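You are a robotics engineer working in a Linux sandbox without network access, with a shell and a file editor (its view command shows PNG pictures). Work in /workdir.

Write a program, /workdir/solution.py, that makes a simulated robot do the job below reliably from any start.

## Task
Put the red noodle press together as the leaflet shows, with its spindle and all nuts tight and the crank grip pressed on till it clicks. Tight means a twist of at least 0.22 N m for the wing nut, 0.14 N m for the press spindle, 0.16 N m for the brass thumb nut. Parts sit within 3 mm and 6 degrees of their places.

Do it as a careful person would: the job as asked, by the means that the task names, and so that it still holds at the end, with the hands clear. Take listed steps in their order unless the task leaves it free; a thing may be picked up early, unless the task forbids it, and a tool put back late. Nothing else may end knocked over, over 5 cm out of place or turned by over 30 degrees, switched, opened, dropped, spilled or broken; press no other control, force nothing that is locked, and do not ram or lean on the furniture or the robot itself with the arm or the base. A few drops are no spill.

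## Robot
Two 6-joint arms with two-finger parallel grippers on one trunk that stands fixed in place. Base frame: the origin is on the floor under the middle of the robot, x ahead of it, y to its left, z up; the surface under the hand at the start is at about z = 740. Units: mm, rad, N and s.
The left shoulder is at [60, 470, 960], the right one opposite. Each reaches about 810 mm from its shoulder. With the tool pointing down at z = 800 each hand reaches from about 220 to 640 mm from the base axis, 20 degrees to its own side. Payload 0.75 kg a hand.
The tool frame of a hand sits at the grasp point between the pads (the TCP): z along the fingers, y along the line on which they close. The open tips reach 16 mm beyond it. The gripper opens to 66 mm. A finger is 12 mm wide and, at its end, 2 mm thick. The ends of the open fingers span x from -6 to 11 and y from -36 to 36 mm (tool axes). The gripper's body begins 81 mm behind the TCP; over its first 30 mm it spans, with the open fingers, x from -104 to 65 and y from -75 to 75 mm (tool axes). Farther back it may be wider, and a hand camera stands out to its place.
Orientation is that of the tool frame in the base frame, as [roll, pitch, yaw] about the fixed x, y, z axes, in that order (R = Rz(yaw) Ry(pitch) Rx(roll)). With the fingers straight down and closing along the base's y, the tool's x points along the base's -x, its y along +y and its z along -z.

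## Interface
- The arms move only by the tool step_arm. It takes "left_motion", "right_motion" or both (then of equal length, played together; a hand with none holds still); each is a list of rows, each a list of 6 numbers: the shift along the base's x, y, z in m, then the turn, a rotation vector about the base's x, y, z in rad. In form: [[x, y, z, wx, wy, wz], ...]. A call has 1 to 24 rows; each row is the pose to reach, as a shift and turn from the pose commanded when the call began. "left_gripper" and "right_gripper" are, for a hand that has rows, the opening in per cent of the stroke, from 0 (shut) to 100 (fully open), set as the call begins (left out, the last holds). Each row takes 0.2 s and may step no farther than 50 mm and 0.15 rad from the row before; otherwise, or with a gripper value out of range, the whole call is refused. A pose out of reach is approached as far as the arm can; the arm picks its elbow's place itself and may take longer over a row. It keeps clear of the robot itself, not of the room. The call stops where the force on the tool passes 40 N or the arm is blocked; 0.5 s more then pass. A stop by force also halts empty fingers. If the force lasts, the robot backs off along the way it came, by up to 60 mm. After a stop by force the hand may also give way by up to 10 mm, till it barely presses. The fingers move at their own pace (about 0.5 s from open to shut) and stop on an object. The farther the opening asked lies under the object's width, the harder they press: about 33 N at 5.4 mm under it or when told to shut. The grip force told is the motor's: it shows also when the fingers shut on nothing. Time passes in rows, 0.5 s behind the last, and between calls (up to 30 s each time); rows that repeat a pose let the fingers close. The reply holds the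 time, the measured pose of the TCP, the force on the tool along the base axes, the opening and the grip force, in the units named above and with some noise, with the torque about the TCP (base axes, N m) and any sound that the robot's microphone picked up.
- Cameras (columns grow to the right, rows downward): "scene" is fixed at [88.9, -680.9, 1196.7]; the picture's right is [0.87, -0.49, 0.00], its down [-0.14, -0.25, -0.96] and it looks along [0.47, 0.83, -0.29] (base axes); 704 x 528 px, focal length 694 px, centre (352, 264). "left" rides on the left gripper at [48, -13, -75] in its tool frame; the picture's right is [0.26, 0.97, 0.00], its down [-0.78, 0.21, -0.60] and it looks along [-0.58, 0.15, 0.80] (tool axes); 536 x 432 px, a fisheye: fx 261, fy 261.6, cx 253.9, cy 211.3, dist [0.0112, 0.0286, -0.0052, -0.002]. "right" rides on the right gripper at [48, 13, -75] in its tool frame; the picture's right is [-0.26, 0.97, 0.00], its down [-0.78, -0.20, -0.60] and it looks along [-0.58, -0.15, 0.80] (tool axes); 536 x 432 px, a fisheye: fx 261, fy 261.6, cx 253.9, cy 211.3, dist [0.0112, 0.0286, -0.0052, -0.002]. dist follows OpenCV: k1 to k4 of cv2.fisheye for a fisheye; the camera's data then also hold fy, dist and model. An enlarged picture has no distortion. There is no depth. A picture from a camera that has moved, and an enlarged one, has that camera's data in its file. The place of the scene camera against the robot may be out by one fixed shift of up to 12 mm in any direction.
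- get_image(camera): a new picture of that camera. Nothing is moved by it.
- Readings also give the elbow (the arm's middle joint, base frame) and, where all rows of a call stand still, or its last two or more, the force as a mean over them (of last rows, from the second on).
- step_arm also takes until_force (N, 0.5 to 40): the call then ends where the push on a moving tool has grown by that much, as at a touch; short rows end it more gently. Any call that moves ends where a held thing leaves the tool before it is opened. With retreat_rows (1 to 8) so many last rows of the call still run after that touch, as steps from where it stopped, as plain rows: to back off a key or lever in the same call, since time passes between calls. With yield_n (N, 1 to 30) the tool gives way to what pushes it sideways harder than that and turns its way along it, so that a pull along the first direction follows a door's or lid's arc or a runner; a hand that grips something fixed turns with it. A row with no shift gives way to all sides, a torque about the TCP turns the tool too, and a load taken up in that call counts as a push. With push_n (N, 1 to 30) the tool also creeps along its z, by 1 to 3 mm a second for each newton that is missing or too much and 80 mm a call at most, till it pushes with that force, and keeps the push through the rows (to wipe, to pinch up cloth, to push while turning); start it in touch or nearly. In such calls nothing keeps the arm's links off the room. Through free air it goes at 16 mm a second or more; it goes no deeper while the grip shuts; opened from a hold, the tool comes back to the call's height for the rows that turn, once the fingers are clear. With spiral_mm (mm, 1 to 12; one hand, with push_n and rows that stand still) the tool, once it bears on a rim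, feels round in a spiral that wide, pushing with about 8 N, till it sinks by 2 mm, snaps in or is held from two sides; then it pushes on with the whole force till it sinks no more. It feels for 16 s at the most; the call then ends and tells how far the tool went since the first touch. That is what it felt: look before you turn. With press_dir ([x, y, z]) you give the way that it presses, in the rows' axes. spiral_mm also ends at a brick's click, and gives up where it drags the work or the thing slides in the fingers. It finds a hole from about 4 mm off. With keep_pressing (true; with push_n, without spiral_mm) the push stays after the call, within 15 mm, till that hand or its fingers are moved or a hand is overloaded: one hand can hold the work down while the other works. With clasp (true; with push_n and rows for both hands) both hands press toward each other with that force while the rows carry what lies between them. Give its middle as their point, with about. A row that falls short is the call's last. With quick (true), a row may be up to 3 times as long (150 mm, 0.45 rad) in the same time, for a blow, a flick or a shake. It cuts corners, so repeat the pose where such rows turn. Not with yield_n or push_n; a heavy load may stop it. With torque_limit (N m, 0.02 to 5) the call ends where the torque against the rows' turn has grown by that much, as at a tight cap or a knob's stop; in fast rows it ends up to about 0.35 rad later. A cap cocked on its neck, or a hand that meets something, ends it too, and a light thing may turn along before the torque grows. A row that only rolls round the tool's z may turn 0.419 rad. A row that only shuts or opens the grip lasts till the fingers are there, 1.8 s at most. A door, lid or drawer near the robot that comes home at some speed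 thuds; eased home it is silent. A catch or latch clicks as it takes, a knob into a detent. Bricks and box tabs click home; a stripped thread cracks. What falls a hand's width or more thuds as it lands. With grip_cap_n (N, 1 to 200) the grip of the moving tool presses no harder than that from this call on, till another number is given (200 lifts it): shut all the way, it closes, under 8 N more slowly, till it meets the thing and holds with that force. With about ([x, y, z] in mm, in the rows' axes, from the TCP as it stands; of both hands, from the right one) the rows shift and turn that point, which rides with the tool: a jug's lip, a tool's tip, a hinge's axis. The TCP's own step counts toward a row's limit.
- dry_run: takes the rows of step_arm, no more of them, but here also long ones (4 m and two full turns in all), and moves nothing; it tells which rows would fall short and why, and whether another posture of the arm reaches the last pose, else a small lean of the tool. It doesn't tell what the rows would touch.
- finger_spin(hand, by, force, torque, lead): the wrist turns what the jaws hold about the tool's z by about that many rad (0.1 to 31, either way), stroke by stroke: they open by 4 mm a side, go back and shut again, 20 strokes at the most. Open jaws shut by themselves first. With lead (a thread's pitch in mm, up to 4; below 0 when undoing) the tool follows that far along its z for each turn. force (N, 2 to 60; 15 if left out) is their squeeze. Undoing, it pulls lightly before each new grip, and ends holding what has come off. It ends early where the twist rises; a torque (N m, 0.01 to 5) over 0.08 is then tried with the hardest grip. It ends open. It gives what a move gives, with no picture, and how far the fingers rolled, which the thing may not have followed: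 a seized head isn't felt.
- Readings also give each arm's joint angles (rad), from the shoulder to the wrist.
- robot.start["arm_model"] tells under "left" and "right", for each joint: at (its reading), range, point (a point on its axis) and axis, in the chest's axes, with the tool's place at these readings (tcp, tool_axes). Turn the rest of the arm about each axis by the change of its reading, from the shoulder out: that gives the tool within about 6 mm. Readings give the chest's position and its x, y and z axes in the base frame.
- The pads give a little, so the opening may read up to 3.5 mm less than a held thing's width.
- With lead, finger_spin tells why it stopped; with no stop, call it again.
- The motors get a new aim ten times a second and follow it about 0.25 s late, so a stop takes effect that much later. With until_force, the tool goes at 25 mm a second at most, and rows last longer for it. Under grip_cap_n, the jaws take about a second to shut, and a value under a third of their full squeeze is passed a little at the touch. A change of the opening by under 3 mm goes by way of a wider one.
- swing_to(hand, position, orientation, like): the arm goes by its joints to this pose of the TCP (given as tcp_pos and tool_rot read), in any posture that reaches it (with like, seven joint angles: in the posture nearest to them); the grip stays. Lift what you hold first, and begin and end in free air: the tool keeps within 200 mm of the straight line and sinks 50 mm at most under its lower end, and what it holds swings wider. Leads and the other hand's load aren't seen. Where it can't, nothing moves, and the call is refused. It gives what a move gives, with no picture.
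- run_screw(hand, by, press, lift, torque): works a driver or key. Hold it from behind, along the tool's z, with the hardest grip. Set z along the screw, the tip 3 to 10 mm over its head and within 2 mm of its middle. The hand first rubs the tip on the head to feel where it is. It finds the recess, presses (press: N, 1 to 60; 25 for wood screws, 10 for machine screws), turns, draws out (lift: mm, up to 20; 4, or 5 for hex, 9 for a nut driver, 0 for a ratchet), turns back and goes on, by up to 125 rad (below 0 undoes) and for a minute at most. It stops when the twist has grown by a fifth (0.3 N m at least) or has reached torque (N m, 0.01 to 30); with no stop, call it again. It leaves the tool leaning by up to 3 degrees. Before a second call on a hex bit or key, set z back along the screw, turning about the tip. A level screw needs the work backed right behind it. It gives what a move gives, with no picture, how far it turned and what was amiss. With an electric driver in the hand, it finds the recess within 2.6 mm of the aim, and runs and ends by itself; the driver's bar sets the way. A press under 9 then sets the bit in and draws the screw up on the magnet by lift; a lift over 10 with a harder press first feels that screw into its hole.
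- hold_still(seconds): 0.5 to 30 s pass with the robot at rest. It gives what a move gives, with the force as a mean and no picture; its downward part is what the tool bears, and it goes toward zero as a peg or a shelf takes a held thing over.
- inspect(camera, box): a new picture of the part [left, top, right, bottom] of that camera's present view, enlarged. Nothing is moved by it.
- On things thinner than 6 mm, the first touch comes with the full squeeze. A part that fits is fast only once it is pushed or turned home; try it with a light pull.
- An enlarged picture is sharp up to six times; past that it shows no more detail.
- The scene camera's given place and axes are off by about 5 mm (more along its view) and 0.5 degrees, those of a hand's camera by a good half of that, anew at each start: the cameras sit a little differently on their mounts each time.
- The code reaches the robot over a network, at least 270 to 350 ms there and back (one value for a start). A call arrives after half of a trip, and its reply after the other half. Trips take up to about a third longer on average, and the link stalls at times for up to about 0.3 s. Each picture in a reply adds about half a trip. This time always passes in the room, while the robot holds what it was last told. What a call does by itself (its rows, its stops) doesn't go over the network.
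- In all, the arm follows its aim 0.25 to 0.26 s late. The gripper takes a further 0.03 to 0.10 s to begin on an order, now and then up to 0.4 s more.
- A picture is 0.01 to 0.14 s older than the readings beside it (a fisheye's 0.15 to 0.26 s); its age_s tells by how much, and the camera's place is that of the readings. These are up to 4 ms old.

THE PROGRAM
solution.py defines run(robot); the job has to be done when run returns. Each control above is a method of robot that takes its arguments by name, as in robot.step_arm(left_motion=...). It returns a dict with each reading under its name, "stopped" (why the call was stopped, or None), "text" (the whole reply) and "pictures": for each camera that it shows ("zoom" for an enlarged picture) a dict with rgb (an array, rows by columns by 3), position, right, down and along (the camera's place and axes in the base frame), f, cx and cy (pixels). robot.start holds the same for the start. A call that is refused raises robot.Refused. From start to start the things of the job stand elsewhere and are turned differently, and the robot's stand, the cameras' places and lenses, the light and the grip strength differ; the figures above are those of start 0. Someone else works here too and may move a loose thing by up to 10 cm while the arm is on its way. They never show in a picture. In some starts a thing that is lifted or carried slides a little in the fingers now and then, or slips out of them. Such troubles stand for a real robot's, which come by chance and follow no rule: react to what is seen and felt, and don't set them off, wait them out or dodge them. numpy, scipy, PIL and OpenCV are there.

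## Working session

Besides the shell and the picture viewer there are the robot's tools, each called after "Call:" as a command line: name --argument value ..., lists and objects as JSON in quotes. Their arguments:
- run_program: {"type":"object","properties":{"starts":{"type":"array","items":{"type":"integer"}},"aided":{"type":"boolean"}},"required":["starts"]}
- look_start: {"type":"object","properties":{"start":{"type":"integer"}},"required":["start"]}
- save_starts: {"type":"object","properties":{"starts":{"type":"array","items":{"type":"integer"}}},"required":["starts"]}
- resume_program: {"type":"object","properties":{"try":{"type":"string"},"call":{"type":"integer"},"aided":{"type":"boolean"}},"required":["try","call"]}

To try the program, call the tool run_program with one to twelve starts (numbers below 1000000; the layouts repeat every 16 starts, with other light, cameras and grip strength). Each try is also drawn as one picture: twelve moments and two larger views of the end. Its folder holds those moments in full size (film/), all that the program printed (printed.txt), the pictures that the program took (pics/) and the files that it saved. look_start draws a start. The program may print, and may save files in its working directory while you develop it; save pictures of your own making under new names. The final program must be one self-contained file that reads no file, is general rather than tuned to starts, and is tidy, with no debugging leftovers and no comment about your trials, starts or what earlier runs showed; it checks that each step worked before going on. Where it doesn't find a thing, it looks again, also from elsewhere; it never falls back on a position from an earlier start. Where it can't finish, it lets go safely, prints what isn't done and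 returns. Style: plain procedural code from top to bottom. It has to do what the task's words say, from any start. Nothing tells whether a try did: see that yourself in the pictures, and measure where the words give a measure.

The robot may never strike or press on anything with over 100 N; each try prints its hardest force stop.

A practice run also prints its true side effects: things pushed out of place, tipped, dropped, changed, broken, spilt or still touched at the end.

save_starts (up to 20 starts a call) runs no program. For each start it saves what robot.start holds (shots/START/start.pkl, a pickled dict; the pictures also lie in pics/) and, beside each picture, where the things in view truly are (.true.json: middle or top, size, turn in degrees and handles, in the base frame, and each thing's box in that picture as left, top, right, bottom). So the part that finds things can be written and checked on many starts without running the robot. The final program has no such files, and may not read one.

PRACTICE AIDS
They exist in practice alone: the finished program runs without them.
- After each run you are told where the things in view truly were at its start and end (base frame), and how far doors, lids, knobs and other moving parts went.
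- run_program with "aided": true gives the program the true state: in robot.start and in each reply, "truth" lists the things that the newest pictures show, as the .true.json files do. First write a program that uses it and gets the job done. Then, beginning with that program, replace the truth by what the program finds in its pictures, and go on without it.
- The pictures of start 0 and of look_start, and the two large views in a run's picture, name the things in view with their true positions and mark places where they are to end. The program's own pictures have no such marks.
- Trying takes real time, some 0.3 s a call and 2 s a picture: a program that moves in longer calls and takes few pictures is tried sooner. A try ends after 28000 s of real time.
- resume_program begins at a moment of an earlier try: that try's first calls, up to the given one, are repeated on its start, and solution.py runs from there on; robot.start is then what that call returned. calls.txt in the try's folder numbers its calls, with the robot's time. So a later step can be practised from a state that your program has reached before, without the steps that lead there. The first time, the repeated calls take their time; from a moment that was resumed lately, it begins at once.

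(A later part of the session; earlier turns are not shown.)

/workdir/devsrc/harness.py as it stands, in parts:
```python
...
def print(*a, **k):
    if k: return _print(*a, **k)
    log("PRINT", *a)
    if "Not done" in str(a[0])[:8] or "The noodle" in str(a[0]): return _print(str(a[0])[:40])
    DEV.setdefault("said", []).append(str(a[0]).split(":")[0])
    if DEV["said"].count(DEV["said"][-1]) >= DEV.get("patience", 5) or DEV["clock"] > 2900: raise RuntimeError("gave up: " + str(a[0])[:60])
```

```bash
cd /workdir && cat src/l_rake.py; cat build.sh; ls devsrc; cat devsrc/harness.py 2>/dev/null | head -150; cat devsrc/full.py devsrc/res.py; cat summ.sh
```

```text
# ---------------------------------------------------------------- making room
# Behind the stand the fingers don't reach the table, but the spindle, held as a stick, does.

# Where the stick can be set into a part to drag it, and the room it has there; other parts are pushed.
HOOKS = {"ring": ([(0, 0, 1.5)], 16), "sieve": ([(0, 0, 7)], 26),
         "wheel": ([(18.6 * a, 18.6 * b, 1.5) for a, b in SQUARE], 7)}
PUSH_GAP = 8.0
RAKE_WAYS = turning(2, AZIMUTHS[::3] + 5 * DEG)[:, :3, 0]
# The stick's tip goes ahead, so that it tips nothing over; it may also lean aside, at a cost.
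LEANS = np.array([(8, 0, 0), (8, 20, 0.4), (8, -20, 0.4), (24, 0, 0.5), (22, 22, 0.8), (22, -22, 0.8)])
STICK_LEANS = np.array([[frame(turn=(ahead * np.cross(way, UP) + aside * way) * DEG) for ahead, aside, _ in LEANS]
                        for way in RAKE_WAYS])


def without(job, *names):
    return {**job, "things": {name: pose for name, pose in job["things"].items() if name not in names}}


def in_its_turn(job, name):
    """The job with just those loose things on the table that will be there when this part is due."""
    things = {"spindle": shifted(job["things"]["block"], 4 * UP), **job["things"]}
    return without({**job, "things": things}, *PARTS[len(job["fitted"]):PARTS.index(name)])


def taking_cost(job, name):
    kind, pose, job = kind_of(name), job["things"][name], in_its_turn(job, name)
    return min(table_costs(job, arm, name, pose, pinch, TILTS if standing(pose) else ANY_TILTS).min()
               for pinch in [main_pinch(kind)] + PINCHES.get(kind, []) for arm in job["arms"].values())


def handy(job, name):
    """Whether a hand can take the part up from the table with some room to spare."""
    return taking_cost(job, name) < 3.2


def openness(job, name, spot):
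    """From how many sides a hand could take the part up at this spot."""
    (middle, _, opening, _), job = GRIPS[kind_of(name)], in_its_turn(job, name)
    grips = shifted(grip_pose(middle * UP, AZIMUTHS[:, None], TILTS[4:7]), spot * (1, 1, 0) + TABLE * UP)
    costs = [way_costs(job, arm, [grips, drawn_back(grips)], opening, bodies_of(job, [name])) for arm in job["arms"].values()]
    return np.interp(np.min(costs, 2), (1.2, 2.5), (1, 0)).sum(1).max()


def stick_starts(kind, pose):
    """Where the stick's tip may come down (choice, way, 3), and how far it goes before the part moves."""
    if kind in HOOKS:
        return carry(pose, HOOKS[kind][0])[:, None] + 0 * RAKE_WAYS, HOOKS[kind][1]
    middle = carry(pose, middle_of(SHAPES[kind])) * (1, 1, 0) + (TABLE + 1.5) * UP
    rim = rim_of(kind, pose) - middle
    behind = np.where(abs(np.cross(RAKE_WAYS[:, None], rim)[..., 2]) < 12, -RAKE_WAYS @ rim.T, 0).max(1)
    return (middle - (behind[:, None] + 5 + PUSH_GAP) * RAKE_WAYS)[None], PUSH_GAP


def rake_strokes(job, arm, name, pose, held, run):
    """(cost, the part's shift, the tool's poses) for each way in which this hand can rake the part so far."""
    kind, others = kind_of(name), bodies_of(job, [name, "spindle"])
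    shifts, (starts, gap), rim = RAKE_WAYS * run, stick_starts(kind, pose), rim_of(kind, pose)
    rims = rim + np.multiply.outer((0, 0.5, 1), shifts)[:, :, None]
    x, y, _ = np.moveaxis(carry(inverse(job["things"]["stand"]), rims), -1, 0)
    room = np.minimum.reduce([distance_to(others, rims, 20.0), 170 - x, x + 285, 290 - abs(y)]).min(-1)
    ends, rise = starts + shifts + gap * RAKE_WAYS, (rim[:, 2].max() - TABLE + 14) * UP
    tips = np.stack([starts + rise, starts, ends, ends + rise - 4 * RAKE_WAYS])[..., None, None, :]
    sticks = tips[1:3] + np.arange(5, 100, 10)[:, None] * STICK_LEANS[:, :, None, :3, 2]
    free = (distance_to(others, sticks, 11.0).min((0, -1)) > 10) & (room.min(0) > min(room[0, 0] - 0.5, 5))[:, None]
    turns = turning(2, np.arctan2(*(pose[:3, 3] - arm["shoulder"])[1::-1]) + np.arange(-6, 7) * 10 * DEG)
    poses = shifted(STICK_LEANS[:, :, None] @ turns @ turning(2, -yaw_of(inverse(held))) @ inverse(held), tips + UP)
    costs = np.where(free, LEANS[:, 2], np.inf)[..., None] + np.zeros(len(turns))
    costs += way_costs(job, arm, list(poses), GRIPS["spindle"][1], others + [(SHAPES[kind], pose)], costs)
    best = [np.unravel_index(costs[:, way].argmin(), costs[:, way].shape) for way in range(len(shifts))]
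    return [(costs[choice, way, lean, side] + 3 / max(room[2, way], 2), shifts[way], poses[:, choice, way, lean, side])
            for way, (choice, lean, side) in enumerate(best) if np.isfinite(costs[choice, way, lean, side])]


def stick_moves(job):
    """For each hand that can, the move that takes the spindle from its block with the flattest grip, and back."""
    pose, pinch, moves = levelled(job["things"]["spindle"], 0 * UP), main_pinch("spindle"), {}
    for hand, arm in job["arms"].items():
        for tilt, costs in zip(TILTS, table_costs(job, arm, "spindle", pose, pinch).T):
            if costs.min() < 1.5:
                moves[hand] = {"name": "spindle", "arm": arm, "pinch": pinch, "pose": pose, "final": False,
                               "grip": grip_pose(pinch[0], AZIMUTHS[costs.argmin()], tilt)}
    return moves


def plan_rake(job, name, moves, busy=None):
    """Search for the cheapest series of strokes to an open place; returns the first one's move, with its poses."""
    start, seen, sides, best = job["things"][name], set(), {}, {"cost": np.inf}
    longest = 48 if kind_of(name) in HOOKS else 21 + GRIPS[kind_of(name)][1] / 2
    queue = [(3.0 * (hand != busy), 0 * UP, hand, None) for hand in moves]
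    while queue and len(seen) < 250:
        cost, shift, hand, first = queue.pop(np.argmin([entry[0] for entry in queue]))
        cell = tuple(np.rint(shift[:2] / 14))
        if cost >= best["cost"] or (cell, hand) in seen:
            continue
        seen.add((cell, hand))
        if cell not in sides:
            sides[cell] = openness(job, name, start[:3, 3] + shift)
        if first and sides[cell] > sides[0, 0] + 0.5:
            best = cheapest([best, {**first, "cost": cost + 0.4 * max(6 - sides[cell], 0) ** 2}])
        if sides[cell] < 6 or not first:
            queue += [(cost + 3, shift, other, first) for other in moves if other != hand]
            queue += [(cost + toll, shift + step, hand, first or {**moves[hand], "stroke": poses, "shift": step})
                      for run in (longest, 0.6 * longest, 0.35 * longest)[:1 if first else 3] for toll, step, poses in rake_strokes(
                          job, moves[hand]["arm"], name, shifted(start, shift), inverse(moves[hand]["grip"]), run)]
    return best


def follow(job, arm, name, shift):
    """Find the raked part anew, which should have gone by this shift."""
    expected, views, side = shifted(job["things"][name], shift), [], np.sign(arm["shoulder"][1])
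    x, y = expected[:2, 3]
    for elevation, swing in ((0.95, -0.5), (0.8, -0.8), (1.1, 0.0)):
        job["things"][name] = expected
        view = view_from(job, arm, np.array([x, y, TABLE]), 240, elevation, side * swing, spread=0.4)
        views += [view] if view else []
        del job["things"][name]
        search(job, [name], views, table_grid(x - 70, x + 70, y - 70, y + 70, 4.0), len(views) > 1)
        if name in job["things"]:
            return
    raise Setback("the %s isn't seen where it was raked" % kind_of(name))


def rake(job, name, move):
    """Take the spindle and drag or push the part with it, for as long as this hand is the best for it."""
    arm, moves, shift = move["arm"], stick_moves(job), 0 * UP
    take(job, move)
    for _ in range(10):
        follow(job, arm, name, shift)
        if taking_cost(job, name) < (3.2 if openness(job, name, job["things"][name][:3, 3]) > 4 else 1.1):
            break
        plan = plan_rake(job, name, moves, arm["hand"])
        if plan.get("arm") is not arm:
            break
        travel(job, arm, plan["stroke"][0])
        look_at_load(job, arm)
        tip, shift = arm["load"][1][:3, 3], plan["shift"]
        slip = carry(plan["stroke"][1], inverse(move["grip"])[:3, 3]) - carry(plan["stroke"][1], tip)
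        _, start, end, above = shifted(plan["stroke"], slip)
        glide(job, arm, shifted(start, 5 * UP), 6.0)
        settle(job, arm, start, 1.2, tip, 3)
        go(job, arm, np.r_[straight(arm, start, end, 5.0), straight(arm, end, above, 8.0)])


def ready(job, name):
    """Whether the part is handy and, if it is the next one, has a good way to its seat."""
    return handy(job, name) and (name != PARTS[len(job["fitted"])] or plan_move(job, name)["cost"] < 10)


def raking_move(job, name):
    if name == "spindle" or "spindle" in job["fitted"] or "spindle" not in job["things"] or handy(job, name):
        return cheapest([])
    return plan_rake(job, name, stick_moves(job))


def aside_move(job, name):
    """The cheapest move that puts a part down in a free place, upright."""
    kind, pose = kind_of(name), job["things"][name]
    return cheapest([best_move(job, name, pose, stop, pinch, TILTS if standing(pose) else ANY_TILTS, table_turns(kind))
                     for stop in free_places(job, name)[:12] for pinch in [main_pinch(kind)] + PINCHES.get(kind, [])])


def make_room(job, name):
    """Take up a neighbour that is in the part's way, or rake the part out; False if neither would help."""
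    if "spindle" in job["things"] and "spindle" not in job["fitted"] and not standing(job["things"]["spindle"]):
        best = aside_move(job, "spindle")
    else:
        best = raking_move(job, name)
    spots = np.array([job["things"][name][:3, 3]] + [job["things"]["stand"][:3, 3]] * (name == "sieve"))
    for other in PARTS[len(job["fitted"]):]:
        if other in job["things"] and other not in (name, "spindle") and length(spots - job["things"][other][:3, 3]).min() < 170:
            trial = without(job, other)
            cost = 3 + (0 if ready(trial, name) else raking_move(trial, name)["cost"])
            if cost < best["cost"]:
                move = aside_move(job, other)
                best = {**move, "cost": cost} if np.isfinite(move["cost"]) else best
    if "stroke" in best:
        rake(job, name, best)
    elif np.isfinite(best["cost"]):
        take(job, best)
    return np.isfinite(best["cost"])


#!/bin/bash
# ./build.sh            -> final solution.py
# ./build.sh devmain.py -> solution.py with the logging harness and that main
cd /workdir
if [ -z "$1" ]; then cat src/[a-y]_*.py > solution.py; else cat src/[a-y]_*.py devsrc/harness.py "$1" > solution.py; fi
python3 -c "import ast;ast.parse(open('solution.py').read())" && wc -l solution.py
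full.py
harness.py
m1.py
m2.py
m3.py
m4.py
m5.py
m6.py
m7.py
res.py


# ================================================================ DEV HARNESS
import pickle, time, traceback, os
np.set_printoptions(suppress=True, linewidth=220, precision=2)
DEV = {"calls": 0, "views": [], "clock": 0, "shots": 0, "truth": None, "readings": [], "overlay": True}
def log(*a):
    with open("log.txt", "a") as f: print("%4d %6.1f" % (DEV["calls"], DEV["clock"]), *a, file=f)
class Tap:
    def __init__(self, robot): self.robot, self.start, self.Refused = robot, robot.start, robot.Refused
    def __getattr__(self, name):
        def call(**k):
            DEV["calls"] += 1
            r = getattr(self.robot, name)(**k)
            DEV["clock"] = r.get("clock", DEV["clock"])
            if r.get("truth"): DEV["truth"] = r["truth"]
            if name not in ("inspect", "get_image", "dry_run"):
                DEV["readings"].append((DEV["calls"], name, k, {a: b for a, b in r.items() if a not in ("pictures", "truth")}))
                if r.get("stopped"): log("STOPPED", r["stopped"])
                for key in r:
                    if "sound" in key or "hear" in key: log("SOUND", key, r[key])
            return r
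        return call
def overlay(view, bodies, others=(), label="", before=None):
    im = np.ascontiguousarray((255 * (view["rgb"][:, :, ::-1] / 255.) ** 0.8).astype(np.uint8))
    s = 1.5
    im = cv2.resize(im, None, fx=s, fy=s, interpolation=cv2.INTER_CUBIC)
    for bs, col, n in ((before, (0, 0, 255), 150), (bodies, (0, 255, 0), 350)):
        if bs:
            P, T = visible_edges(view, bs, others, count=n)
            for u in (project(view, P) + 0.5) * s - 0.5: cv2.circle(im, tuple(int(round(a * 4)) for a in u), 3, col, -1, cv2.LINE_AA, 2)
    cv2.putText(im, "%d %s" % (view.get("call", 0), label), (5, 22), 0, 0.7, (255, 255, 0), 2)
    os.makedirs("fits", exist_ok=True)
    DEV["shots"] += 1
    cv2.imwrite("fits/%04d_%03d.jpg" % (view.get("call", 0), DEV["shots"] % 1000), im, [1, 85])
_prepare = prepare
def prepare(picture):
    view = _prepare(picture); view["call"] = DEV["calls"]; DEV["views"].append(view)
    for old in DEV["views"][:-1]:
        pass
    return view
def slim(view): return {k: v for k, v in view.items() if k not in ("rgb", "tone") and not isinstance(k, tuple)}
_locate = locate
def locate(view, bodies, pivot, freedom, others=(), *a, **k):
    result = _locate(view, bodies, pivot, freedom, others, *a, **k)
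    if DEV["overlay"]:
        m = result[0]
        overlay(view, [(b, m @ p) for b, p in bodies], others, "%.2f %s %s" % (result[1], (carry(m, pivot) - pivot).round(1), (rotation_vector(m) * 1000).round()), bodies)
    return result
def dump(job, name):
    DEV["views"][:] = [slim(v) for v in DEV["views"]]
    state = {k: v for k, v in job.items() if k not in ("robot", "views")}
    pickle.dump({"job": state, "calls": DEV["calls"]}, open("job_%s.pkl" % name, "wb"))
    pickle.dump({"views": DEV["views"], "readings": DEV["readings"]}, open("trace.pkl", "wb"))
    log("== saved", name, "at call", DEV["calls"])
def restore(robot, path):
    saved = pickle.load(open(path, "rb"))
    job = saved["job"]; job["robot"] = robot; DEV["calls"] = saved["calls"]
    job.setdefault("chance", np.random.default_rng(0)); job.setdefault("cleared", [])
    return job
def guarded(main):
    def run(robot):
        DEV["truth"] = robot.start.get("truth")
        try: main(Tap(robot))
        except Exception:
            log(traceback.format_exc()); _print(traceback.format_exc()[-100:])
        pickle.dump({"views": [slim(v) for v in DEV["views"]], "readings": DEV["readings"]}, open("trace.pkl", "wb"))
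    return run

def spy(name, show):
    inner = globals()[name]
    def outer(*a, **k):
        result = inner(*a, **k)
        try: log(" ", name, show(result, *a, **k))
        except Exception as e: log("spy error", name, repr(e))
        return result
    globals()[name] = outer
def r1(x): return np.round(np.asarray(x, float), 1).tolist()
def pose6(p): return "%s %s" % (r1(p[:3, 3]), r1(rotation_vector(p) / DEG))
spy("settle", lambda r, job, arm, pose, within, *a: "miss %.2f/%.1f F%s" % (r, within, r1(arm["force"])))
spy("lower", lambda r, job, arm, goal, a, b: "%.1f>%.1f behind %.1f side %s F%s" % (a, b, r, r1((tool_now(arm) @ arm["load"][1] - goal @ arm["load"][1])[:2, 3]), r1(arm["force"])))
spy("feel_round", lambda r, job, arm, goal, a, b: "r%.1f behind %.1f side %s F%s" % (b, r, r1((tool_now(arm) @ arm["load"][1] - goal @ arm["load"][1])[:2, 3]), r1(arm["force"])))
spy("set_grip", lambda r, job, arm, o: "%s -> %s" % (o, arm["opening"]))
spy("sight_seated", lambda r, job, arm, name: "%s %s %s lean %.1f yaw %.1f %s" % (name, r, r1((job["things"][name] - seat_of(job, name))[:3, 3]), lean_of(job["things"][name]) / DEG, yaw_of(inverse(seat_of(job, name)) @ job["things"][name]) / DEG, truth_now(job, kind_of(name))))
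_take = take
def take(job, r):
    log("TAKE %s cost %.1f %s z%s at %s to %s %s" % (r["name"], r["cost"], r["arm"]["hand"], r1((job["things"][r["name"]] @ r["grip"])[:3, 2]), pose6(job["things"][r["name"]]), pose6(r["pose"]), r["final"]))
    return _take(job, r)
spy("follow", lambda r, job, arm, name, shift: "%s shift %s now %s cost %.1f" % (name, r1(shift), pose6(job["things"][name]), taking_cost(job, name)))
spy("find_again", lambda r, job, name: "%s %s" % (name, pose6(job["things"][name]) if name in job["things"] else None))
_locate2 = locate
def locate(view, bodies, pivot, *a, **k):
    import sys
    r = _locate2(view, bodies, pivot, *a, **k)
    log("    fit in", sys._getframe(1).f_code.co_name, "%.2f" % r[1], r1(carry(r[0], pivot) - pivot), r1(rotation_vector(r[0]) / DEG), "sd", r1(np.sqrt(np.diag(r[2]))[:3]))
    return r
def show_truth(word):
    for t in DEV["truth"] or []:
        if word in t["name"]: log("    TRUTH", t["name"], t["centre"], t["yaw"], t["tilt"], t["foot_top_z"])
def truth_now(job, word):
    if DEV["truth"] is None: return ""
    job["robot"].get_image(camera="scene")
    return [(t["foot_top_z"][0], t["yaw"], t["tilt"]) for t in DEV["truth"] if word in t["name"] and t["centre"][2] > 850]
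spy("turn", lambda r, job, arm, kind, start, axis, angle, *a: "%.0f F%s Mz%.2f w%.1f dz%.1f %s" % (angle / DEG, r1(arm["force"]), arm["moment"][2], arm["opening"], (tool_now(arm) - r)[2, 3], truth_now(job, kind) if DEV.get("turns") and angle > 0.2 else ""))
spy("sight_on_thread", lambda r, job, arm, name, pose: "%s yaw %.0f" % (r1((r - seat_of(job, name))[:3, 3]), yaw_of(r) / DEG))
spy("stroke_ranges", lambda r, *a: {k: r1(np.array(v) / DEG) for k, v in r.items()})
_add_part = add_part
def add_part(job, name):
    _add_part(job, name)
    job["fitted"].append(name); dump(job, name.replace(" ", "")); job["fitted"].pop()
def go_on(robot, job):
    g = globals(); g["start_job"] = lambda robot: job; g["survey"] = lambda job: None
    _run(robot)
_run = run
_print = print
def print(*a, **k):
    if k: return _print(*a, **k)
    log("PRINT", *a)
    if "Not done" in str(a[0])[:8] or "The noodle" in str(a[0]): return _print(str(a[0])[:40])
    DEV.setdefault("said", []).append(str(a[0]).split(":")[0])
    if DEV["said"].count(DEV["said"][-1]) >= DEV.get("patience", 5) or DEV["clock"] > 2900: raise RuntimeError("gave up: " + str(a[0])[:60])
_survey = survey
def survey(job):
    _survey(job)
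    log({k: r1(np.r_[p[:2, 3], yaw_of(p) / DEG]) for k, p in job["things"].items()})
    dump(job, "survey")
def main(robot):
    t = time.process_time(); _run(robot); log("END cpu", time.process_time() - t)
run = guarded(main)
def main(robot):
    if robot.start["clock"] > 600:
        go_on(robot, restore(robot, "/workdir/runs/022_start43/job_spindle.pkl"))
    else:
        job = restore(robot, "/workdir/runs/022_start43/job_survey.pkl")
        try:
            for k in range(2):
                if not handy(job, "thumb nut") and make_room(job, "thumb nut"):
                    put_down(job, carrier(job), job["move"]["pose"])
        except Setback as e: log("SETBACK", e)
        dump(job, "raked")
run = guarded(main)
#!/bin/bash
# ./summ.sh 025  -> one block per start: setbacks, stops, last saved part
for d in /workdir/runs/$1_*; do echo "## $(basename $d) last: $(grep '== saved' $d/log.txt | tail -1 | awk '{print $5,$8,$2}') $(grep END $d/log.txt | cut -c1-26)"; grep -E "PRINT|STOPPED|Error" $d/log.txt | sed 's/stopped in row//; s/; the commanded.*//' | cut -c1-${2:-130} | head -${3:-9}; done
```

```bash
cd /workdir && cat dev.py | head -150; ls runs/025_start50 | head -40; ls runs/025_start50/fits | wc -l
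```

```text
import pickle,glob,json,sys,time
for f in sorted(glob.glob('/workdir/src/[a-y]_*.py')): exec(compile(open(f).read(),f,'exec'))
np.set_printoptions(suppress=True,linewidth=200,precision=2)
def draw(view,bodies,others=(),im=None,col=(0,255,0),scale=2,gamma=0.8):
    if im is None: im=cv2.resize((255*(view['rgb'][:,:,::-1]/255.)**gamma).astype(np.uint8),None,fx=scale,fy=scale,interpolation=cv2.INTER_CUBIC)
    if bodies:
        P,T=visible_edges(view,bodies,others,count=700)
        for u in (project(view,P)+0.5)*scale-0.5: cv2.circle(im,tuple(int(round(a*4)) for a in u),3,col,-1,cv2.LINE_AA,2)
    return im
def sheet(ims,cols,path='/tmp/a.png',width=1600):
    h=max(i.shape[0] for i in ims); w=max(i.shape[1] for i in ims); W=np.zeros((h*((len(ims)+cols-1)//cols),w*cols,3),np.uint8)
    for k,i in enumerate(ims): W[k//cols*h:k//cols*h+i.shape[0],k%cols*w:k%cols*w+i.shape[1]]=i
    if W.shape[1]>width: W=cv2.resize(W,None,fx=width/W.shape[1],fy=width/W.shape[1],interpolation=cv2.INTER_AREA)
    cv2.imwrite(path,W)
def loadpic(p):
    c=json.load(open(p[:-4]+'.json')); c={k:(np.array(v) if isinstance(v,list) else v) for k,v in c.items()}; c['rgb']=cv2.imread(p)[:,:,::-1].copy(); return prepare(c)
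def load_views(run):
    t=pickle.load(open(run+'/trace.pkl','rb')); files=[f for f in sorted(glob.glob(run+'/pics/*.png'),key=lambda f:int(f.split('/')[-1].split('_')[0])) if '/000_' not in f]
    vs=[v for v in t['views'] if v['call']>0 and not (abs(v['f']-694)<25 and 'hand' not in v and v['cx']==352)]
    assert len(vs)==len(files),(len(vs),len(files))
    out=[]
    for v,f in zip(vs,files):
        v=dict(v); v['rgb']=cv2.imread(f)[:,:,::-1].copy(); v['tone']=cv2.GaussianBlur(v['rgb'].astype(np.float32)+25,(0,0),0.9); v['file']=f; out.append(v)
    return out
def load_job(run,name): return pickle.load(open(run+'/job_%s.pkl'%name,'rb'))['job']
def truth_of(start):
    T={}
    for f in glob.glob('/workdir/shots/%d/pics/*.true.json'%(start%16)):
        for t in json.load(open(f))['things']: T[(t['name'],tuple(t['centre']))]=t
    out={}
    for t in T.values():
        k=[k for k in ('sieve','noodle die','ring','barrel','piston','cross head','wing nut','spindle','wheel','thumb nut','crank grip','tub') if k in t['name']]
        if not k: continue
        k=k[0].replace('noodle ',''); out.setdefault(k,[]).append(t)
    return out
def true_job(start):
    job=load_job('/workdir/runs/008_start17','cal'); tr=truth_of(start); T=job['things']={}
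    for arm in job['arms'].values(): arm['offsets']=np.zeros(6)
    sp=tr['spindle'][0]['centre']; T['stand']=upright(sp[0]+60.5,sp[1]+195.2,TABLE); T['block']=upright(sp[0],sp[1],TABLE)
    for k,l in tr.items():
        for i,t in enumerate(l):
            if k=='tub': continue
            yaw=(t['yaw']+(90 if k in('sieve','cross head') else 0))*DEG
            T[k+(' %d'%(i+1) if k=='wing nut' else '')]=upright(*t['centre'][:2],TABLE+4*(k=='spindle'),yaw)@frame((26.5*(k=='sieve'),0,0))
    for i,(x,y) in enumerate([(x,y) for x in(-180,-85,10) for y in (-304,-392)]): T['tub %d'%i]=T['stand']@frame((x,y,0))
    job['headroom']=40
    return job
def run_views(run):
    "views of a (resumed) run, by call number"
    t=pickle.load(open(run+'/trace.pkl','rb')); out={}
    calls=[l.split() for l in open(run+'/calls.txt')]
    files=[f for f in sorted(glob.glob(run+'/pics/*.png'),key=lambda f:int(f.split('/')[-1].split('_')[0])) if '/000_' not in f and 'scene' not in f]
    vs=[v for v in t['views'] if v['call']>0 and 'hand' in v]
    files=files[len(files)-len(vs):]
    for v,f in zip(vs,files):
        v=dict(v); v['rgb']=cv2.imread(f)[:,:,::-1].copy(); v['tone']=cv2.GaussianBlur(v['rgb'].astype(np.float32)+25,(0,0),0.9); v['file']=f; out[v['call']]=v
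    return out
def refine(make,params,items,steps,rounds=2,free=(1,1,1,0.01,0.01,0.05),pivot=(0,0,0)):
    "items: [view,pose,screens]; coordinate search on the shape's numbers"
    def score(p,keep=False):
        body=make(**p); tot=[]
        for it in items:
            m,s,_=fit(it[0],[(body,it[1])],carry(it[1],pivot),np.diag(free),it[2],(8,4,3)); tot.append(s)
            if keep: it[1]=m@it[1]
        return np.mean(tot) if not keep else np.round(tot,2)
    print('start',score(params,True))
    for r in range(rounds):
        for k,st in steps.items():
            c=[(score({**params,k:params[k]+d*st/(1+r)}),params[k]+d*st/(1+r)) for d in (-2,-1,0,1,2)]
            params[k]=round(max(c)[1],2); score(params,True)
        print(params,score(params,True),flush=True)
    return make(**params)
calls.txt
film
film.png
fits
job_barrel.pkl
job_crosshead.pkl
job_die.pkl
job_piston.pkl
job_ring.pkl
job_sieve.pkl
job_spindle.pkl
job_survey.pkl
job_thumbnut.pkl
job_wheel.pkl
job_wingnut1.pkl
job_wingnut2.pkl
log.txt
pics
printed.txt
solution.py
trace.pkl
229
```

```bash
cd /workdir && for s in 48 53 54 58 50 51 63; do echo "### $s"; awk '/== saved thumbnut/{f=1} f' runs/025_start$s/log.txt | grep -E "lower|SOUND|sight_seated|PRINT|feel_round|fit in (sight_seated|sight_press|aim_load)" | cut -c1-190 | head -14; done
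```

```text
### 48
 803 1778.8   lower 5.0>-1.5 behind 1.7 side [-0.3, -0.5] F[0.5, -0.1, 6.8]
 819 1815.2     fit in sight_press 0.52 [0.2, 0.1, -0.5] [0.1, -0.1, -0.1] sd [0.2, 0.2, 0.2]
 819 1815.2     fit in aim_load 0.51 [-0.5, -0.2, -0.0] [0.0, 0.0, -0.9] sd [0.2, 0.2, 0.2]
 827 1826.8   lower 20.5>8.5 behind 0.3 side [0.2, -0.2] F[6.1, 5.9, 2.5]
 828 1828.7 SOUND heard snap
 828 1828.7   lower 8.5>-4.0 behind 2.3 side [1.0, 0.7] F[7.0, 6.3, 4.7]
 832 1833.2     fit in sight_press 0.56 [0.0, -0.0, -0.6] [-0.2, -0.1, -0.1] sd [0.2, 0.2, 0.2]
 832 1833.2     fit in sight_seated 0.73 [-0.2, -0.6, 0.5] [0.1, -0.1, 0.0] sd [0.4, 0.4, 0.2]
 833 1833.2   sight_seated crank grip True [0.1, 0.2, 0.4] lean 0.4 yaw -51.1 [(1029.0, 5.0, 0)]
 836 1842.1 PRINT The noodle press is put together.
### 53
 731 1581.8     fit in sight_press 0.52 [1.3, 0.5, -0.9] [0.1, 0.0, -0.2] sd [0.1, 0.2, 0.2]
 731 1581.8     fit in aim_load 0.52 [0.2, -0.2, -0.0] [0.0, 0.0, -0.5] sd [0.1, 0.2, 0.1]
 736 1589.4   lower 20.5>8.5 behind -0.7 side [0.4, 0.9] F[6.7, -3.5, 3.9]
 737 1591.2 SOUND heard snap
 737 1591.2   lower 8.5>-4.0 behind 1.7 side [1.3, -0.7] F[8.3, -4.3, 6.7]
 741 1595.8     fit in sight_press 0.54 [1.3, 0.8, -0.9] [0.0, 0.1, -0.1] sd [0.1, 0.3, 0.2]
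 741 1595.8     fit in sight_seated 0.73 [-0.6, -0.7, 2.5] [0.3, 0.1, -0.0] sd [0.2, 0.4, 0.3]
 742 1595.8   sight_seated crank grip True [1.1, -1.4, 0.3] lean 0.0 yaw -90.5 [(1029.0, -34.0, 0)]
 745 1603.7 PRINT The noodle press is put together.
### 54
 824 1889.1     fit in sight_press 0.62 [0.2, -1.0, -1.1] [0.2, 0.0, -0.0] sd [0.2, 0.2, 0.2]
 824 1889.1     fit in aim_load 0.60 [-0.1, -0.0, 0.1] [0.0, 0.0, -0.0] sd [0.1, 0.2, 0.1]
 827 1895.1   lower 20.5>8.5 behind -0.5 side [0.2, 0.3] F[7.8, 8.2, 3.0]
 828 1897.0   lower 8.5>-4.0 behind 2.5 side [-0.4, 0.2] F[4.2, 4.1, 4.7]
 829 1898.3 SOUND heard snap
 833 1902.9     fit in sight_press 0.63 [-0.3, -1.3, -1.7] [0.1, 0.1, -0.1] sd [0.2, 0.2, 0.2]
 833 1902.9     fit in sight_seated 0.82 [0.0, -0.4, 4.3] [0.1, 0.2, -0.0] sd [0.3, 0.4, 0.2]
 834 1902.9   sight_seated crank grip True [-0.4, -0.1, 0.6] lean 0.2 yaw 129.9 [(1029.0, -26.0, 0)]
 837 1911.6 PRINT The noodle press is put together.
### 58
 813 1818.0     fit in sight_press 0.53 [0.5, 0.0, -1.2] [0.1, -0.2, -0.0] sd [0.2, 0.2, 0.2]
 813 1818.0     fit in aim_load 0.50 [-0.1, -0.1, 0.1] [0.0, 0.0, -0.2] sd [0.2, 0.2, 0.2]
 820 1828.5   lower 20.5>8.5 behind -4.1 side [0.8, 0.2] F[12.1, 11.6, 3.0]
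 821 1830.4   lower 8.5>-4.0 behind 2.5 side [0.2, 0.2] F[9.5, 10.1, 4.6]
 822 1831.7 SOUND heard snap
 826 1836.5     fit in sight_press 0.55 [-0.1, -0.2, -1.6] [-0.1, -0.2, -0.0] sd [0.2, 0.3, 0.2]
 826 1836.5     fit in sight_seated 0.79 [0.1, 1.0, 2.6] [-0.2, 0.1, 0.0] sd [0.3, 0.3, 0.2]
 827 1836.5   sight_seated crank grip True [0.1, 0.3, 0.9] lean 0.2 yaw -0.2 [(1029.0, 84.0, 0)]
 830 1845.9 PRINT The noodle press is put together.
### 50
 953 2178.4     fit in sight_press 0.62 [0.5, 0.7, 0.7] [0.1, 0.2, 0.1] sd [0.2, 0.1, 0.2]
 953 2178.4     fit in aim_load 0.61 [0.3, 0.2, -0.0] [0.0, 0.0, -0.5] sd [0.2, 0.1, 0.1]
 961 2189.6   lower 20.5>8.5 behind 2.9 side [-0.6, -1.3] F[3.3, -1.5, 3.3]
 962 2191.4   lower 8.5>-4.0 behind 3.6 side [-1.0, -1.8] F[1.1, -0.7, 4.8]
 963 2192.9 SOUND heard snap
 967 2197.5     fit in sight_press 0.61 [0.3, 0.8, 0.7] [0.2, 0.1, -0.0] sd [0.2, 0.2, 0.2]
 967 2197.5     fit in sight_seated 0.59 [-0.3, 1.8, 4.6] [-0.3, 0.0, 0.0] sd [0.6, 0.4, 0.5]
 968 2197.5   sight_seated crank grip True [-1.2, -2.4, -0.7] lean 0.2 yaw -130.3 [(1029.0, 90.0, 0)]
 968 2197.5 PRINT crank grip: the crank grip isn't home
 970 2200.7     fit in sight_press 0.61 [0.3, 0.7, 0.4] [0.2, 0.2, 0.1] sd [0.2, 0.2, 0.1]
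 970 2200.7     fit in sight_seated 0.81 [-1.0, 1.6, 1.5] [0.3, -0.0, 0.0] sd [0.3, 0.3, 0.2]
 971 2200.7   sight_seated crank grip True [-2.5, -1.4, 0.3] lean 0.3 yaw -130.4 [(1029.0, 90.0, 0)]
 978 2212.2 SOUND heard pop
 980 2213.6     fit in sight_press 0.56 [0.9, 1.0, 0.7] [-0.1, 0.3, 0.0] sd [0.2, 0.2, 0.2]
### 51
1063 2378.9     fit in sight_press 0.62 [-0.2, -1.2, -0.5] [0.1, -0.3, -0.0] sd [0.2, 0.2, 0.2]
1063 2378.9     fit in aim_load 0.61 [0.0, -0.1, 0.0] [0.0, 0.0, 0.1] sd [0.1, 0.1, 0.1]
1071 2390.7   lower 20.5>8.5 behind 0.7 side [0.4, 0.3] F[2.4, 3.0, 2.4]
1072 2392.5   lower 8.5>-4.0 behind 1.9 side [1.0, 0.8] F[1.6, 1.2, 5.5]
1073 2393.8 SOUND heard snap
1077 2398.6     fit in sight_press 0.60 [-0.1, -1.2, 0.0] [0.1, -0.2, -0.0] sd [0.2, 0.2, 0.2]
1077 2398.6     fit in sight_seated 0.32 [0.3, -0.2, -0.5] [-0.0, 0.0, -0.0] sd [0.5, 0.5, 0.6]
1078 2398.6   sight_seated crank grip False [-0.3, -1.2, -6.6] lean 0.1 yaw -119.6 [(1029.0, -107.0, 0)]
1078 2398.6 PRINT crank grip: the crank grip isn't seen in its seat
1120 2552.0 PRINT crank grip: no grip can bring the crank grip to its seat
1186 2839.7 PRINT crank grip: the crank grip was no longer where it had been
1266 3165.4 PRINT crank grip: the crank grip was no longer where it had been
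### 63
 798 2094.0     fit in sight_press 0.60 [0.9, 1.3, -0.4] [-0.1, 0.2, 0.1] sd [0.2, 0.1, 0.2]
 798 2094.0     fit in aim_load 0.60 [0.2, -0.1, -0.1] [0.0, 0.0, 0.4] sd [0.2, 0.1, 0.1]
 803 2102.7   lower 20.5>8.5 behind 1.8 side [-0.5, -0.9] F[1.9, -0.7, 2.7]
 804 2104.6   lower 8.5>-4.0 behind 2.5 side [0.4, -1.6] F[1.3, 0.1, 4.0]
 805 2105.9 SOUND heard snap
 809 2111.0     fit in sight_press 0.61 [0.6, 1.1, -0.2] [-0.2, 0.0, 0.0] sd [0.3, 0.2, 0.2]
 809 2111.0     fit in sight_seated 0.35 [0.7, 0.0, 2.8] [-1.0, 0.6, 0.0] sd [0.6, 0.4, 0.6]
 810 2111.0   sight_seated crank grip False [-1.2, 0.1, -8.2] lean 1.2 yaw -59.8 [(1029.0, -35.0, 0)]
 810 2111.0 PRINT crank grip: the crank grip isn't seen in its seat
 832 2185.5 PRINT crank grip: no grip can bring the crank grip to its seat
 877 2367.7 PRINT crank grip: the crank grip was no longer where it had been
 898 2437.1 PRINT crank grip: no grip can bring the crank grip to its seat
 927 2532.6 PRINT crank grip: the crank grip was no longer where it had been
```

```bash
cd /workdir && for s in 48 49 50 51 53 54 58 63; do echo "### $s"; grep -E "sight_seated [a-z]+ ?[a-z]* ?[12]? (True|False)" runs/025_start$s/log.txt | sed 's/sight_seated//; s/\[(.*//' | cut -c1-100 | awk '{$2="";print}' | head -22; done
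```

```text
### 48
66  sieve True [1.7, -1.3, 4.1] lean 1.3 yaw 0.7 []
69  sieve True [1.3, -2.0, -0.8] lean 0.4 yaw 0.6 []
71  sieve True [-0.1, -1.6, -0.6] lean 0.6 yaw 0.4 []
91  die True [-0.2, 0.7, 0.8] lean 0.2 yaw 149.9 []
93  die True [-0.3, 0.9, 0.8] lean 0.3 yaw 149.8 []
184  ring True [1.5, -1.0, -0.6] lean 0.1 yaw 170.1 []
206  barrel True [1.6, 0.2, -0.7] lean 0.2 yaw -159.9
232  piston True [0.9, -0.4, -0.8] lean 0.2 yaw -40.1
254  cross head True [0.3, -0.5, -0.1] lean 0.2 yaw -179.9
352  wing nut 1 True [-0.2, 0.5, 0.2] lean 0.4 yaw 149.4
588  wing nut 2 True [0.5, -0.3, -0.1] lean 0.5 yaw -21.4
656  spindle True [-0.1, 0.2, -0.6] lean 0.2 yaw -67.3
697  wheel True [-0.3, -0.1, 0.5] lean 0.1 yaw 178.7
791  thumb nut True [0.1, -0.0, 0.9] lean 0.3 yaw -44.7
833  crank grip True [0.1, 0.2, 0.4] lean 0.4 yaw -51.1
### 49
49  sieve True [0.9, -1.5, -0.8] lean 0.4 yaw 5.4 []
52  sieve True [0.5, -0.9, -0.6] lean 0.2 yaw 6.2 []
74  sieve True [-4.1, -2.3, 0.2] lean 0.6 yaw 1.7 []
77  sieve True [-4.8, -1.6, 0.4] lean 0.6 yaw 2.9 []
104  sieve True [-0.2, -1.4, -0.6] lean 0.6 yaw 0.6 []
242  die True [0.7, 0.3, 0.2] lean 0.1 yaw -109.8 []
267  ring True [-0.1, -0.7, 0.2] lean 0.3 yaw -20.2 []
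292  barrel True [0.8, 0.0, 0.1] lean 0.0 yaw 90.3
319  piston True [1.4, -0.3, -0.5] lean 0.4 yaw 70.0
348  cross head True [0.8, -1.9, -0.8] lean 0.4 yaw -179.9
555  wing nut 1 True [0.3, -2.4, -0.7] lean 0.6 yaw 105.0
589  wing nut 1 True [-0.2, 0.4, 0.7] lean 0.5 yaw 173.2
702  wing nut 2 True [0.1, 0.4, -0.7] lean 0.3 yaw -85.0
775  spindle True [0.2, 3.4, -0.3] lean 0.3 yaw 44.1
778  spindle True [0.9, 4.0, -0.0] lean 0.9 yaw 44.2
799  spindle True [0.3, 3.1, -0.4] lean 0.3 yaw 141.4
802  spindle True [1.1, 4.1, -0.1] lean 0.8 yaw 141.4
825  spindle True [-0.0, 3.3, -0.2] lean 0.3 yaw -38.7
828  spindle True [0.8, 4.0, -0.2] lean 0.7 yaw -38.7
846  spindle True [-1.0, 3.5, 0.1] lean 0.6 yaw 113.1
849  spindle True [-0.8, 3.0, -0.3] lean 0.3 yaw 113.0
867  spindle True [1.3, 2.9, -0.5] lean 0.1 yaw -39.6
### 50
53  sieve True [1.0, -0.5, -0.8] lean 0.4 yaw 0.3 []
77  die True [0.8, -0.9, -0.0] lean 0.2 yaw -60.1 []
126  ring True [0.4, -0.5, 0.1] lean 0.1 yaw -10.1 []
150  barrel True [0.2, -0.4, 0.5] lean 0.1 yaw 49.6
171  piston True [0.9, -0.3, -0.6] lean 0.2 yaw -90.0
195  cross head True [0.5, -1.1, -0.1] lean 0.1 yaw 0.3
295  wing nut 1 True [-0.2, 0.1, -0.1] lean 0.6 yaw 47.2
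718  wing nut 2 True [0.4, 0.4, -0.6] lean 0.4 yaw -117.5
794  spindle True [0.3, 0.2, -0.3] lean 0.4 yaw 115.6
837  wheel True [-0.1, -0.1, -0.1] lean 0.3 yaw -1.1
942  thumb nut True [-0.0, 0.4, 0.6] lean 0.0 yaw -12.7
968  crank grip True [-1.2, -2.4, -0.7] lean 0.2 yaw -130.3
971  crank grip True [-2.5, -1.4, 0.3] lean 0.3 yaw -130.4
992  crank grip False [0.0, 2.6, -6.0] lean 1.1 yaw -127.1
### 51
56  sieve True [-1.1, -1.3, -0.9] lean 0.4 yaw -0.3 []
78  die True [0.3, 0.9, -0.1] lean 0.1 yaw -109.9 []
102  ring True [-0.4, 0.0, 0.3] lean 0.2 yaw 69.5 []
127  barrel True [0.2, 0.3, 0.3] lean 0.2 yaw 170.2
181  piston True [0.9, -0.8, -0.7] lean 0.2 yaw -0.4
227  cross head True [-0.1, 0.2, -0.6] lean 0.2 yaw -0.2
453  wing nut 1 True [0.7, 0.9, -1.1] lean 0.5 yaw -118.2
842  wing nut 2 True [0.3, 0.6, -0.4] lean 0.6 yaw -139.2
908  spindle True [-0.1, -0.2, -0.7] lean 0.5 yaw 40.3
937  wheel True [-0.4, -0.3, 0.6] lean 0.2 yaw 178.8
1053  thumb nut True [-1.1, -0.1, 1.1] lean 0.4 yaw -49.1
1078  crank grip False [-0.3, -1.2, -6.6] lean 0.1 yaw -119.6
### 53
68  sieve True [0.7, -0.5, -1.3] lean 1.0 yaw 0.1 []
85  die True [1.1, -0.6, -0.0] lean 0.2 yaw -69.6 []
109  ring True [0.7, 0.4, 0.1] lean 0.4 yaw 130.1 []
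128  barrel True [0.4, -0.1, 0.4] lean 0.1 yaw 39.5
153  piston True [1.0, -0.9, -1.1] lean 0.3 yaw 120.0
179  cross head True [0.7, -1.1, -0.1] lean 0.6 yaw -0.0
298  wing nut 1 True [0.1, -0.0, -0.2] lean 0.2 yaw 145.4
495  wing nut 2 True [-0.4, 0.6, 0.7] lean 0.4 yaw 133.3
595  spindle True [-0.2, 0.7, -0.1] lean 0.2 yaw 130.3
624  wheel True [-1.2, -0.9, 0.7] lean 0.4 yaw -92.5
719  thumb nut True [-1.0, 0.2, 1.5] lean 0.0 yaw -86.8
742  crank grip True [1.1, -1.4, 0.3] lean 0.0 yaw -90.5
### 54
55  sieve True [1.4, -1.0, -0.7] lean 0.4 yaw -0.0 []
76  die True [1.2, -0.5, -0.1] lean 0.1 yaw -60.2 []
98  ring True [0.4, -0.2, 0.1] lean 0.4 yaw 169.8 []
120  barrel True [-0.1, 0.6, 0.4] lean 0.2 yaw -160.2
146  piston True [1.6, 0.5, -1.3] lean 0.2 yaw -89.9
238  cross head True [-0.5, -0.6, 0.7] lean 0.1 yaw -180.0
357  wing nut 1 True [-0.1, 0.4, 0.5] lean 0.3 yaw 132.8
554  wing nut 2 True [-0.2, 0.4, 0.9] lean 0.2 yaw 146.4
689  spindle True [0.1, 0.3, -0.4] lean 0.1 yaw -46.7
714  wheel True [0.3, 0.2, 0.0] lean 0.2 yaw 90.5
808  thumb nut True [0.2, 0.2, 0.6] lean 0.2 yaw -90.6
834  crank grip True [-0.4, -0.1, 0.6] lean 0.2 yaw 129.9
### 58
92  sieve True [1.2, -0.2, -1.0] lean 0.5 yaw 0.6 []
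110  die True [0.2, -0.4, 0.0] lean 0.1 yaw 139.9 []
183  ring True [0.8, 0.0, 0.1] lean 0.3 yaw -70.3 []
203  barrel True [1.3, 0.4, 0.5] lean 0.1 yaw -60.6
225  piston True [1.3, -0.1, -0.5] lean 0.2 yaw 170.1
227  piston True [1.4, -0.2, -0.5] lean 0.3 yaw 170.1
252  cross head True [0.7, -0.4, 0.2] lean 0.6 yaw 0.0
360  wing nut 1 True [0.1, 0.1, -0.1] lean 0.6 yaw 154.3
583  wing nut 2 True [-0.3, 0.0, 0.7] lean 1.0 yaw -19.8
653  spindle True [0.3, 0.1, -0.6] lean 0.3 yaw 41.8
695  wheel True [0.2, -0.5, -0.2] lean 0.2 yaw -90.8
797  thumb nut True [0.1, 0.2, 0.6] lean 0.1 yaw -41.5
827  crank grip True [0.1, 0.3, 0.9] lean 0.2 yaw -0.2
### 63
52  sieve True [2.1, -2.0, 2.8] lean 1.0 yaw -0.5 []
55  sieve True [1.5, -1.8, -0.0] lean 0.2 yaw -0.3 []
57  sieve True [1.5, -1.7, -0.0] lean 0.2 yaw -0.4 []
82  die True [1.1, -0.0, -0.3] lean 0.3 yaw -99.8 []
128  ring True [-1.2, -0.5, 0.7] lean 0.3 yaw -150.3 []
155  barrel True [0.5, 0.7, 0.4] lean 0.1 yaw 179.9
176  piston True [0.8, -0.8, -0.8] lean 0.2 yaw -10.3
200  cross head True [0.8, -1.0, 0.1] lean 0.2 yaw -0.0
313  wing nut 1 True [0.1, 0.1, 0.0] lean 0.8 yaw -41.8
551  wing nut 2 True [0.1, -0.8, -0.2] lean 0.7 yaw -26.1
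667  spindle True [0.1, 0.3, -0.6] lean 0.3 yaw 8.9
698  wheel True [0.2, -0.3, 0.5] lean 0.3 yaw 179.8
785  thumb nut True [-0.0, -0.1, 1.0] lean 0.4 yaw 4.6
810  crank grip False [-1.2, 0.1, -8.2] lean 1.2 yaw -59.8
```

```bash
cd /workdir && ls runs/025_start51/pics | tail -5; ls runs/025_start51/film; cat runs/025_start51/printed.txt | tail -5; python3 - <<'E'
import json,glob
f=sorted(glob.glob('/workdir/shots/3/pics/*.true.json'))
d=json.load(open(f[-1]))
print(d.keys())
for t in d['things']:
    if 'sieve' in t['name'] or 'spindle' in t['name']: print(t)
print({k:v for k,v in d.items() if k!='things'})
E
```

```text
996_zoom.png
997_scene.json
997_scene.png
999_zoom.json
999_zoom.png
00_0s.png
01_106s.png
02_211s.png
03_380s.png
04_709s.png
05_956s.png
06_1178s.png
07_1616s.png
08_2069s.png
09_2400s.png
10_2835s.png
11_3166s.png
^^^^^^^^^^^^^^^^^
RuntimeError: gave up: crank grip: the crank grip was no longer where it had been

dict_keys(['time_s', 'things'])
{'name': 'blue catch sieve', 'centre': [322.0, 3.0, 748.0], 'size': [70.0, 123.0, 17.0], 'yaw': 99.0, 'tilt': 0, 'foot_top_z': [740.0, 757.0], 'box': [160, 357, 251, 407]}
{'name': 'press spindle', 'centre': [451.0, -218.0, 811.0], 'size': [28.0, 28.0, 134.0], 'yaw': -90.0, 'tilt': 0, 'foot_top_z': [744.0, 878.0], 'box': [380, 325, 406, 406]}
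{'time_s': 0.0}
```

View /workdir/runs/025_start51/film.png

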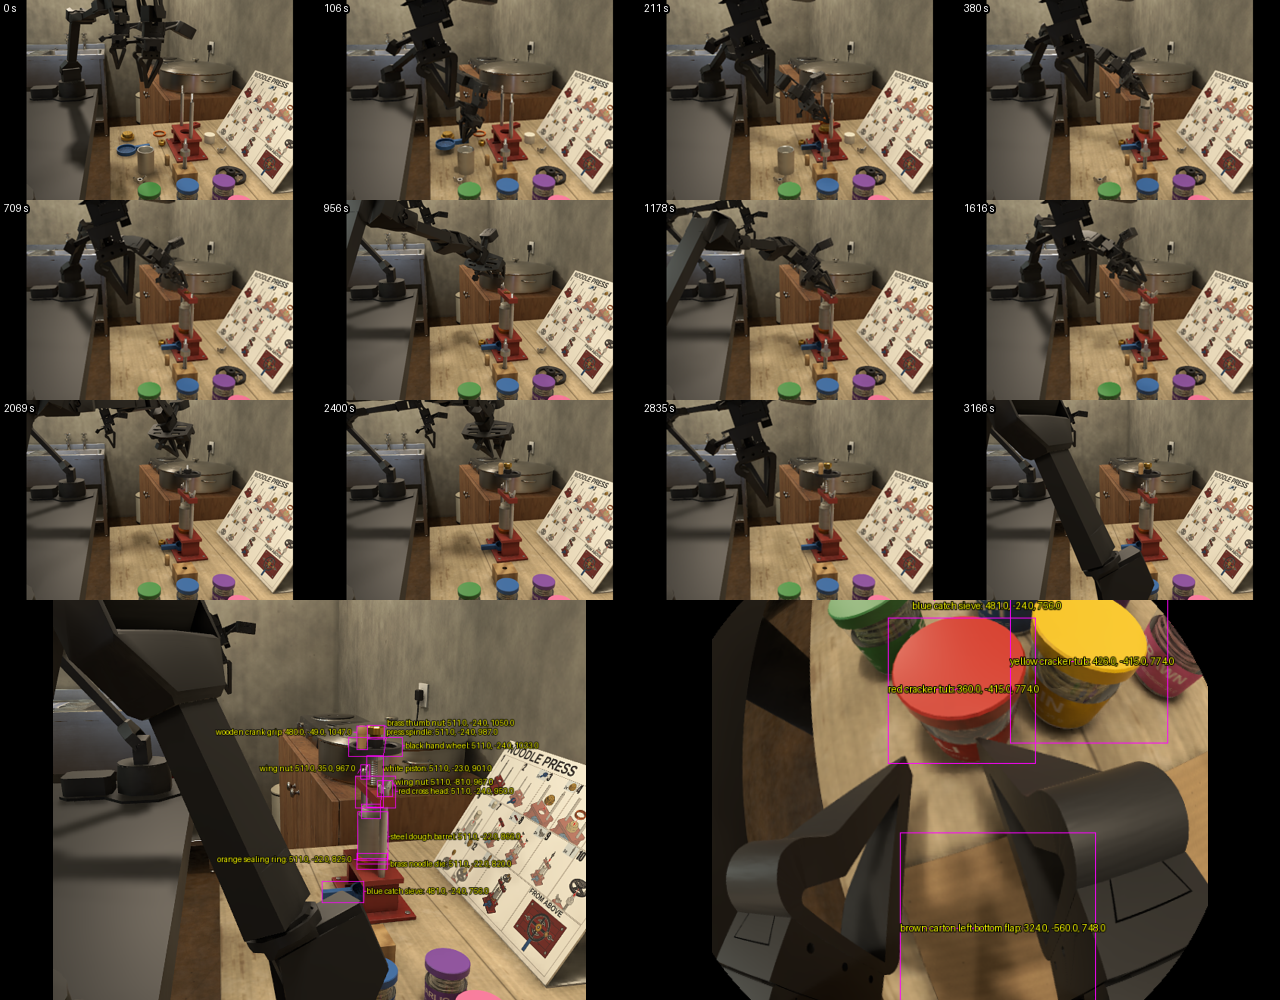

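```bash
cd /workdir && python3 - <<'E'
import cv2,numpy as np
ims=[]
for s in (48,49,50,53,54,58,63):
    im=cv2.imread('runs/025_start%d/film.png'%s)
    ims.append(im[700:960,150:590].copy()); cv2.putText(ims[-1],str(s),(5,20),0,0.7,(0,255,255),2)
ims.append(np.zeros_like(ims[0]))
cv2.imwrite('/tmp/a.png',np.vstack([np.hstack(ims[:4]),np.hstack(ims[4:])]))
E
ls runs/025_start51/fits | head -30 | tr '\n' ' '; sed -n '/TAKE sieve/,/saved sieve/p' runs/025_start51/log.txt | cut -c1-170
```

```text
0000_001.jpg 0000_002.jpg 0000_003.jpg 0000_004.jpg 0003_005.jpg 0005_006.jpg 0007_007.jpg 0014_008.jpg 0017_009.jpg 0019_010.jpg 0021_011.jpg 0028_012.jpg 0032_013.jpg 0042_014.jpg 0042_015.jpg 0055_016.jpg 0055_017.jpg 0060_018.jpg 0068_019.jpg 0068_020.jpg 0077_021.jpg 0077_022.jpg 0081_023.jpg 0089_024.jpg 0089_025.jpg 0089_026.jpg 0101_027.jpg 0101_028.jpg 0106_029.jpg 0116_030.jpg   28   53.4 TAKE sieve cost 2.6 left z[-0.3, -0.1, -0.9] at [295.4, -0.1, 740.0] [-0.0, -0.0, -171.1] to [510.2, -22.8, 748.0] [0.0, 0.0, -0.1] True
  32   96.8     fit in sight_part 0.69 [-1.4, -0.6, -0.7] [0.0, -0.1, 0.2] sd [0.3, 0.1, 0.4]
  36  103.3   settle miss 0.85/0.9 F[-7.1, 9.9, 1.8]
  37  104.6   set_grip 0 -> 13.0
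  42  120.2     fit in sight_load 0.63 [-0.2, -0.2, -0.0] [0.3, -0.1, -0.2] sd [0.3, 0.1, 0.3]
  42  120.2     fit in sight_press 0.00 [0.0, 0.0, 0.0] [0.0, 0.0, 0.0] sd [2.0, 2.0, 2.0]
  48  128.2   settle miss 0.85/0.7 F[-3.0, 6.8, 1.0]
  51  132.8   settle miss 0.44/0.9 F[-5.5, 8.9, 1.6]
  52  134.1   lower 2.0>-1.0 behind 1.6 side [-0.6, -1.5] F[-5.5, 9.7, 1.2]
  53  135.4   set_grip 22.6 -> 22.9
  55  137.8     fit in sight_press 0.70 [0.3, 0.1, 0.7] [-0.1, 0.2, 0.1] sd [0.2, 0.2, 0.2]
  55  137.8     fit in sight_seated 0.66 [-0.1, 0.3, -0.8] [-0.4, -0.1, 0.0] sd [0.4, 0.2, 0.3]
  56  137.8   sight_seated sieve True [-1.1, -1.3, -0.9] lean 0.4 yaw -0.3 []
  56  137.8 == saved sieve at call 56
```

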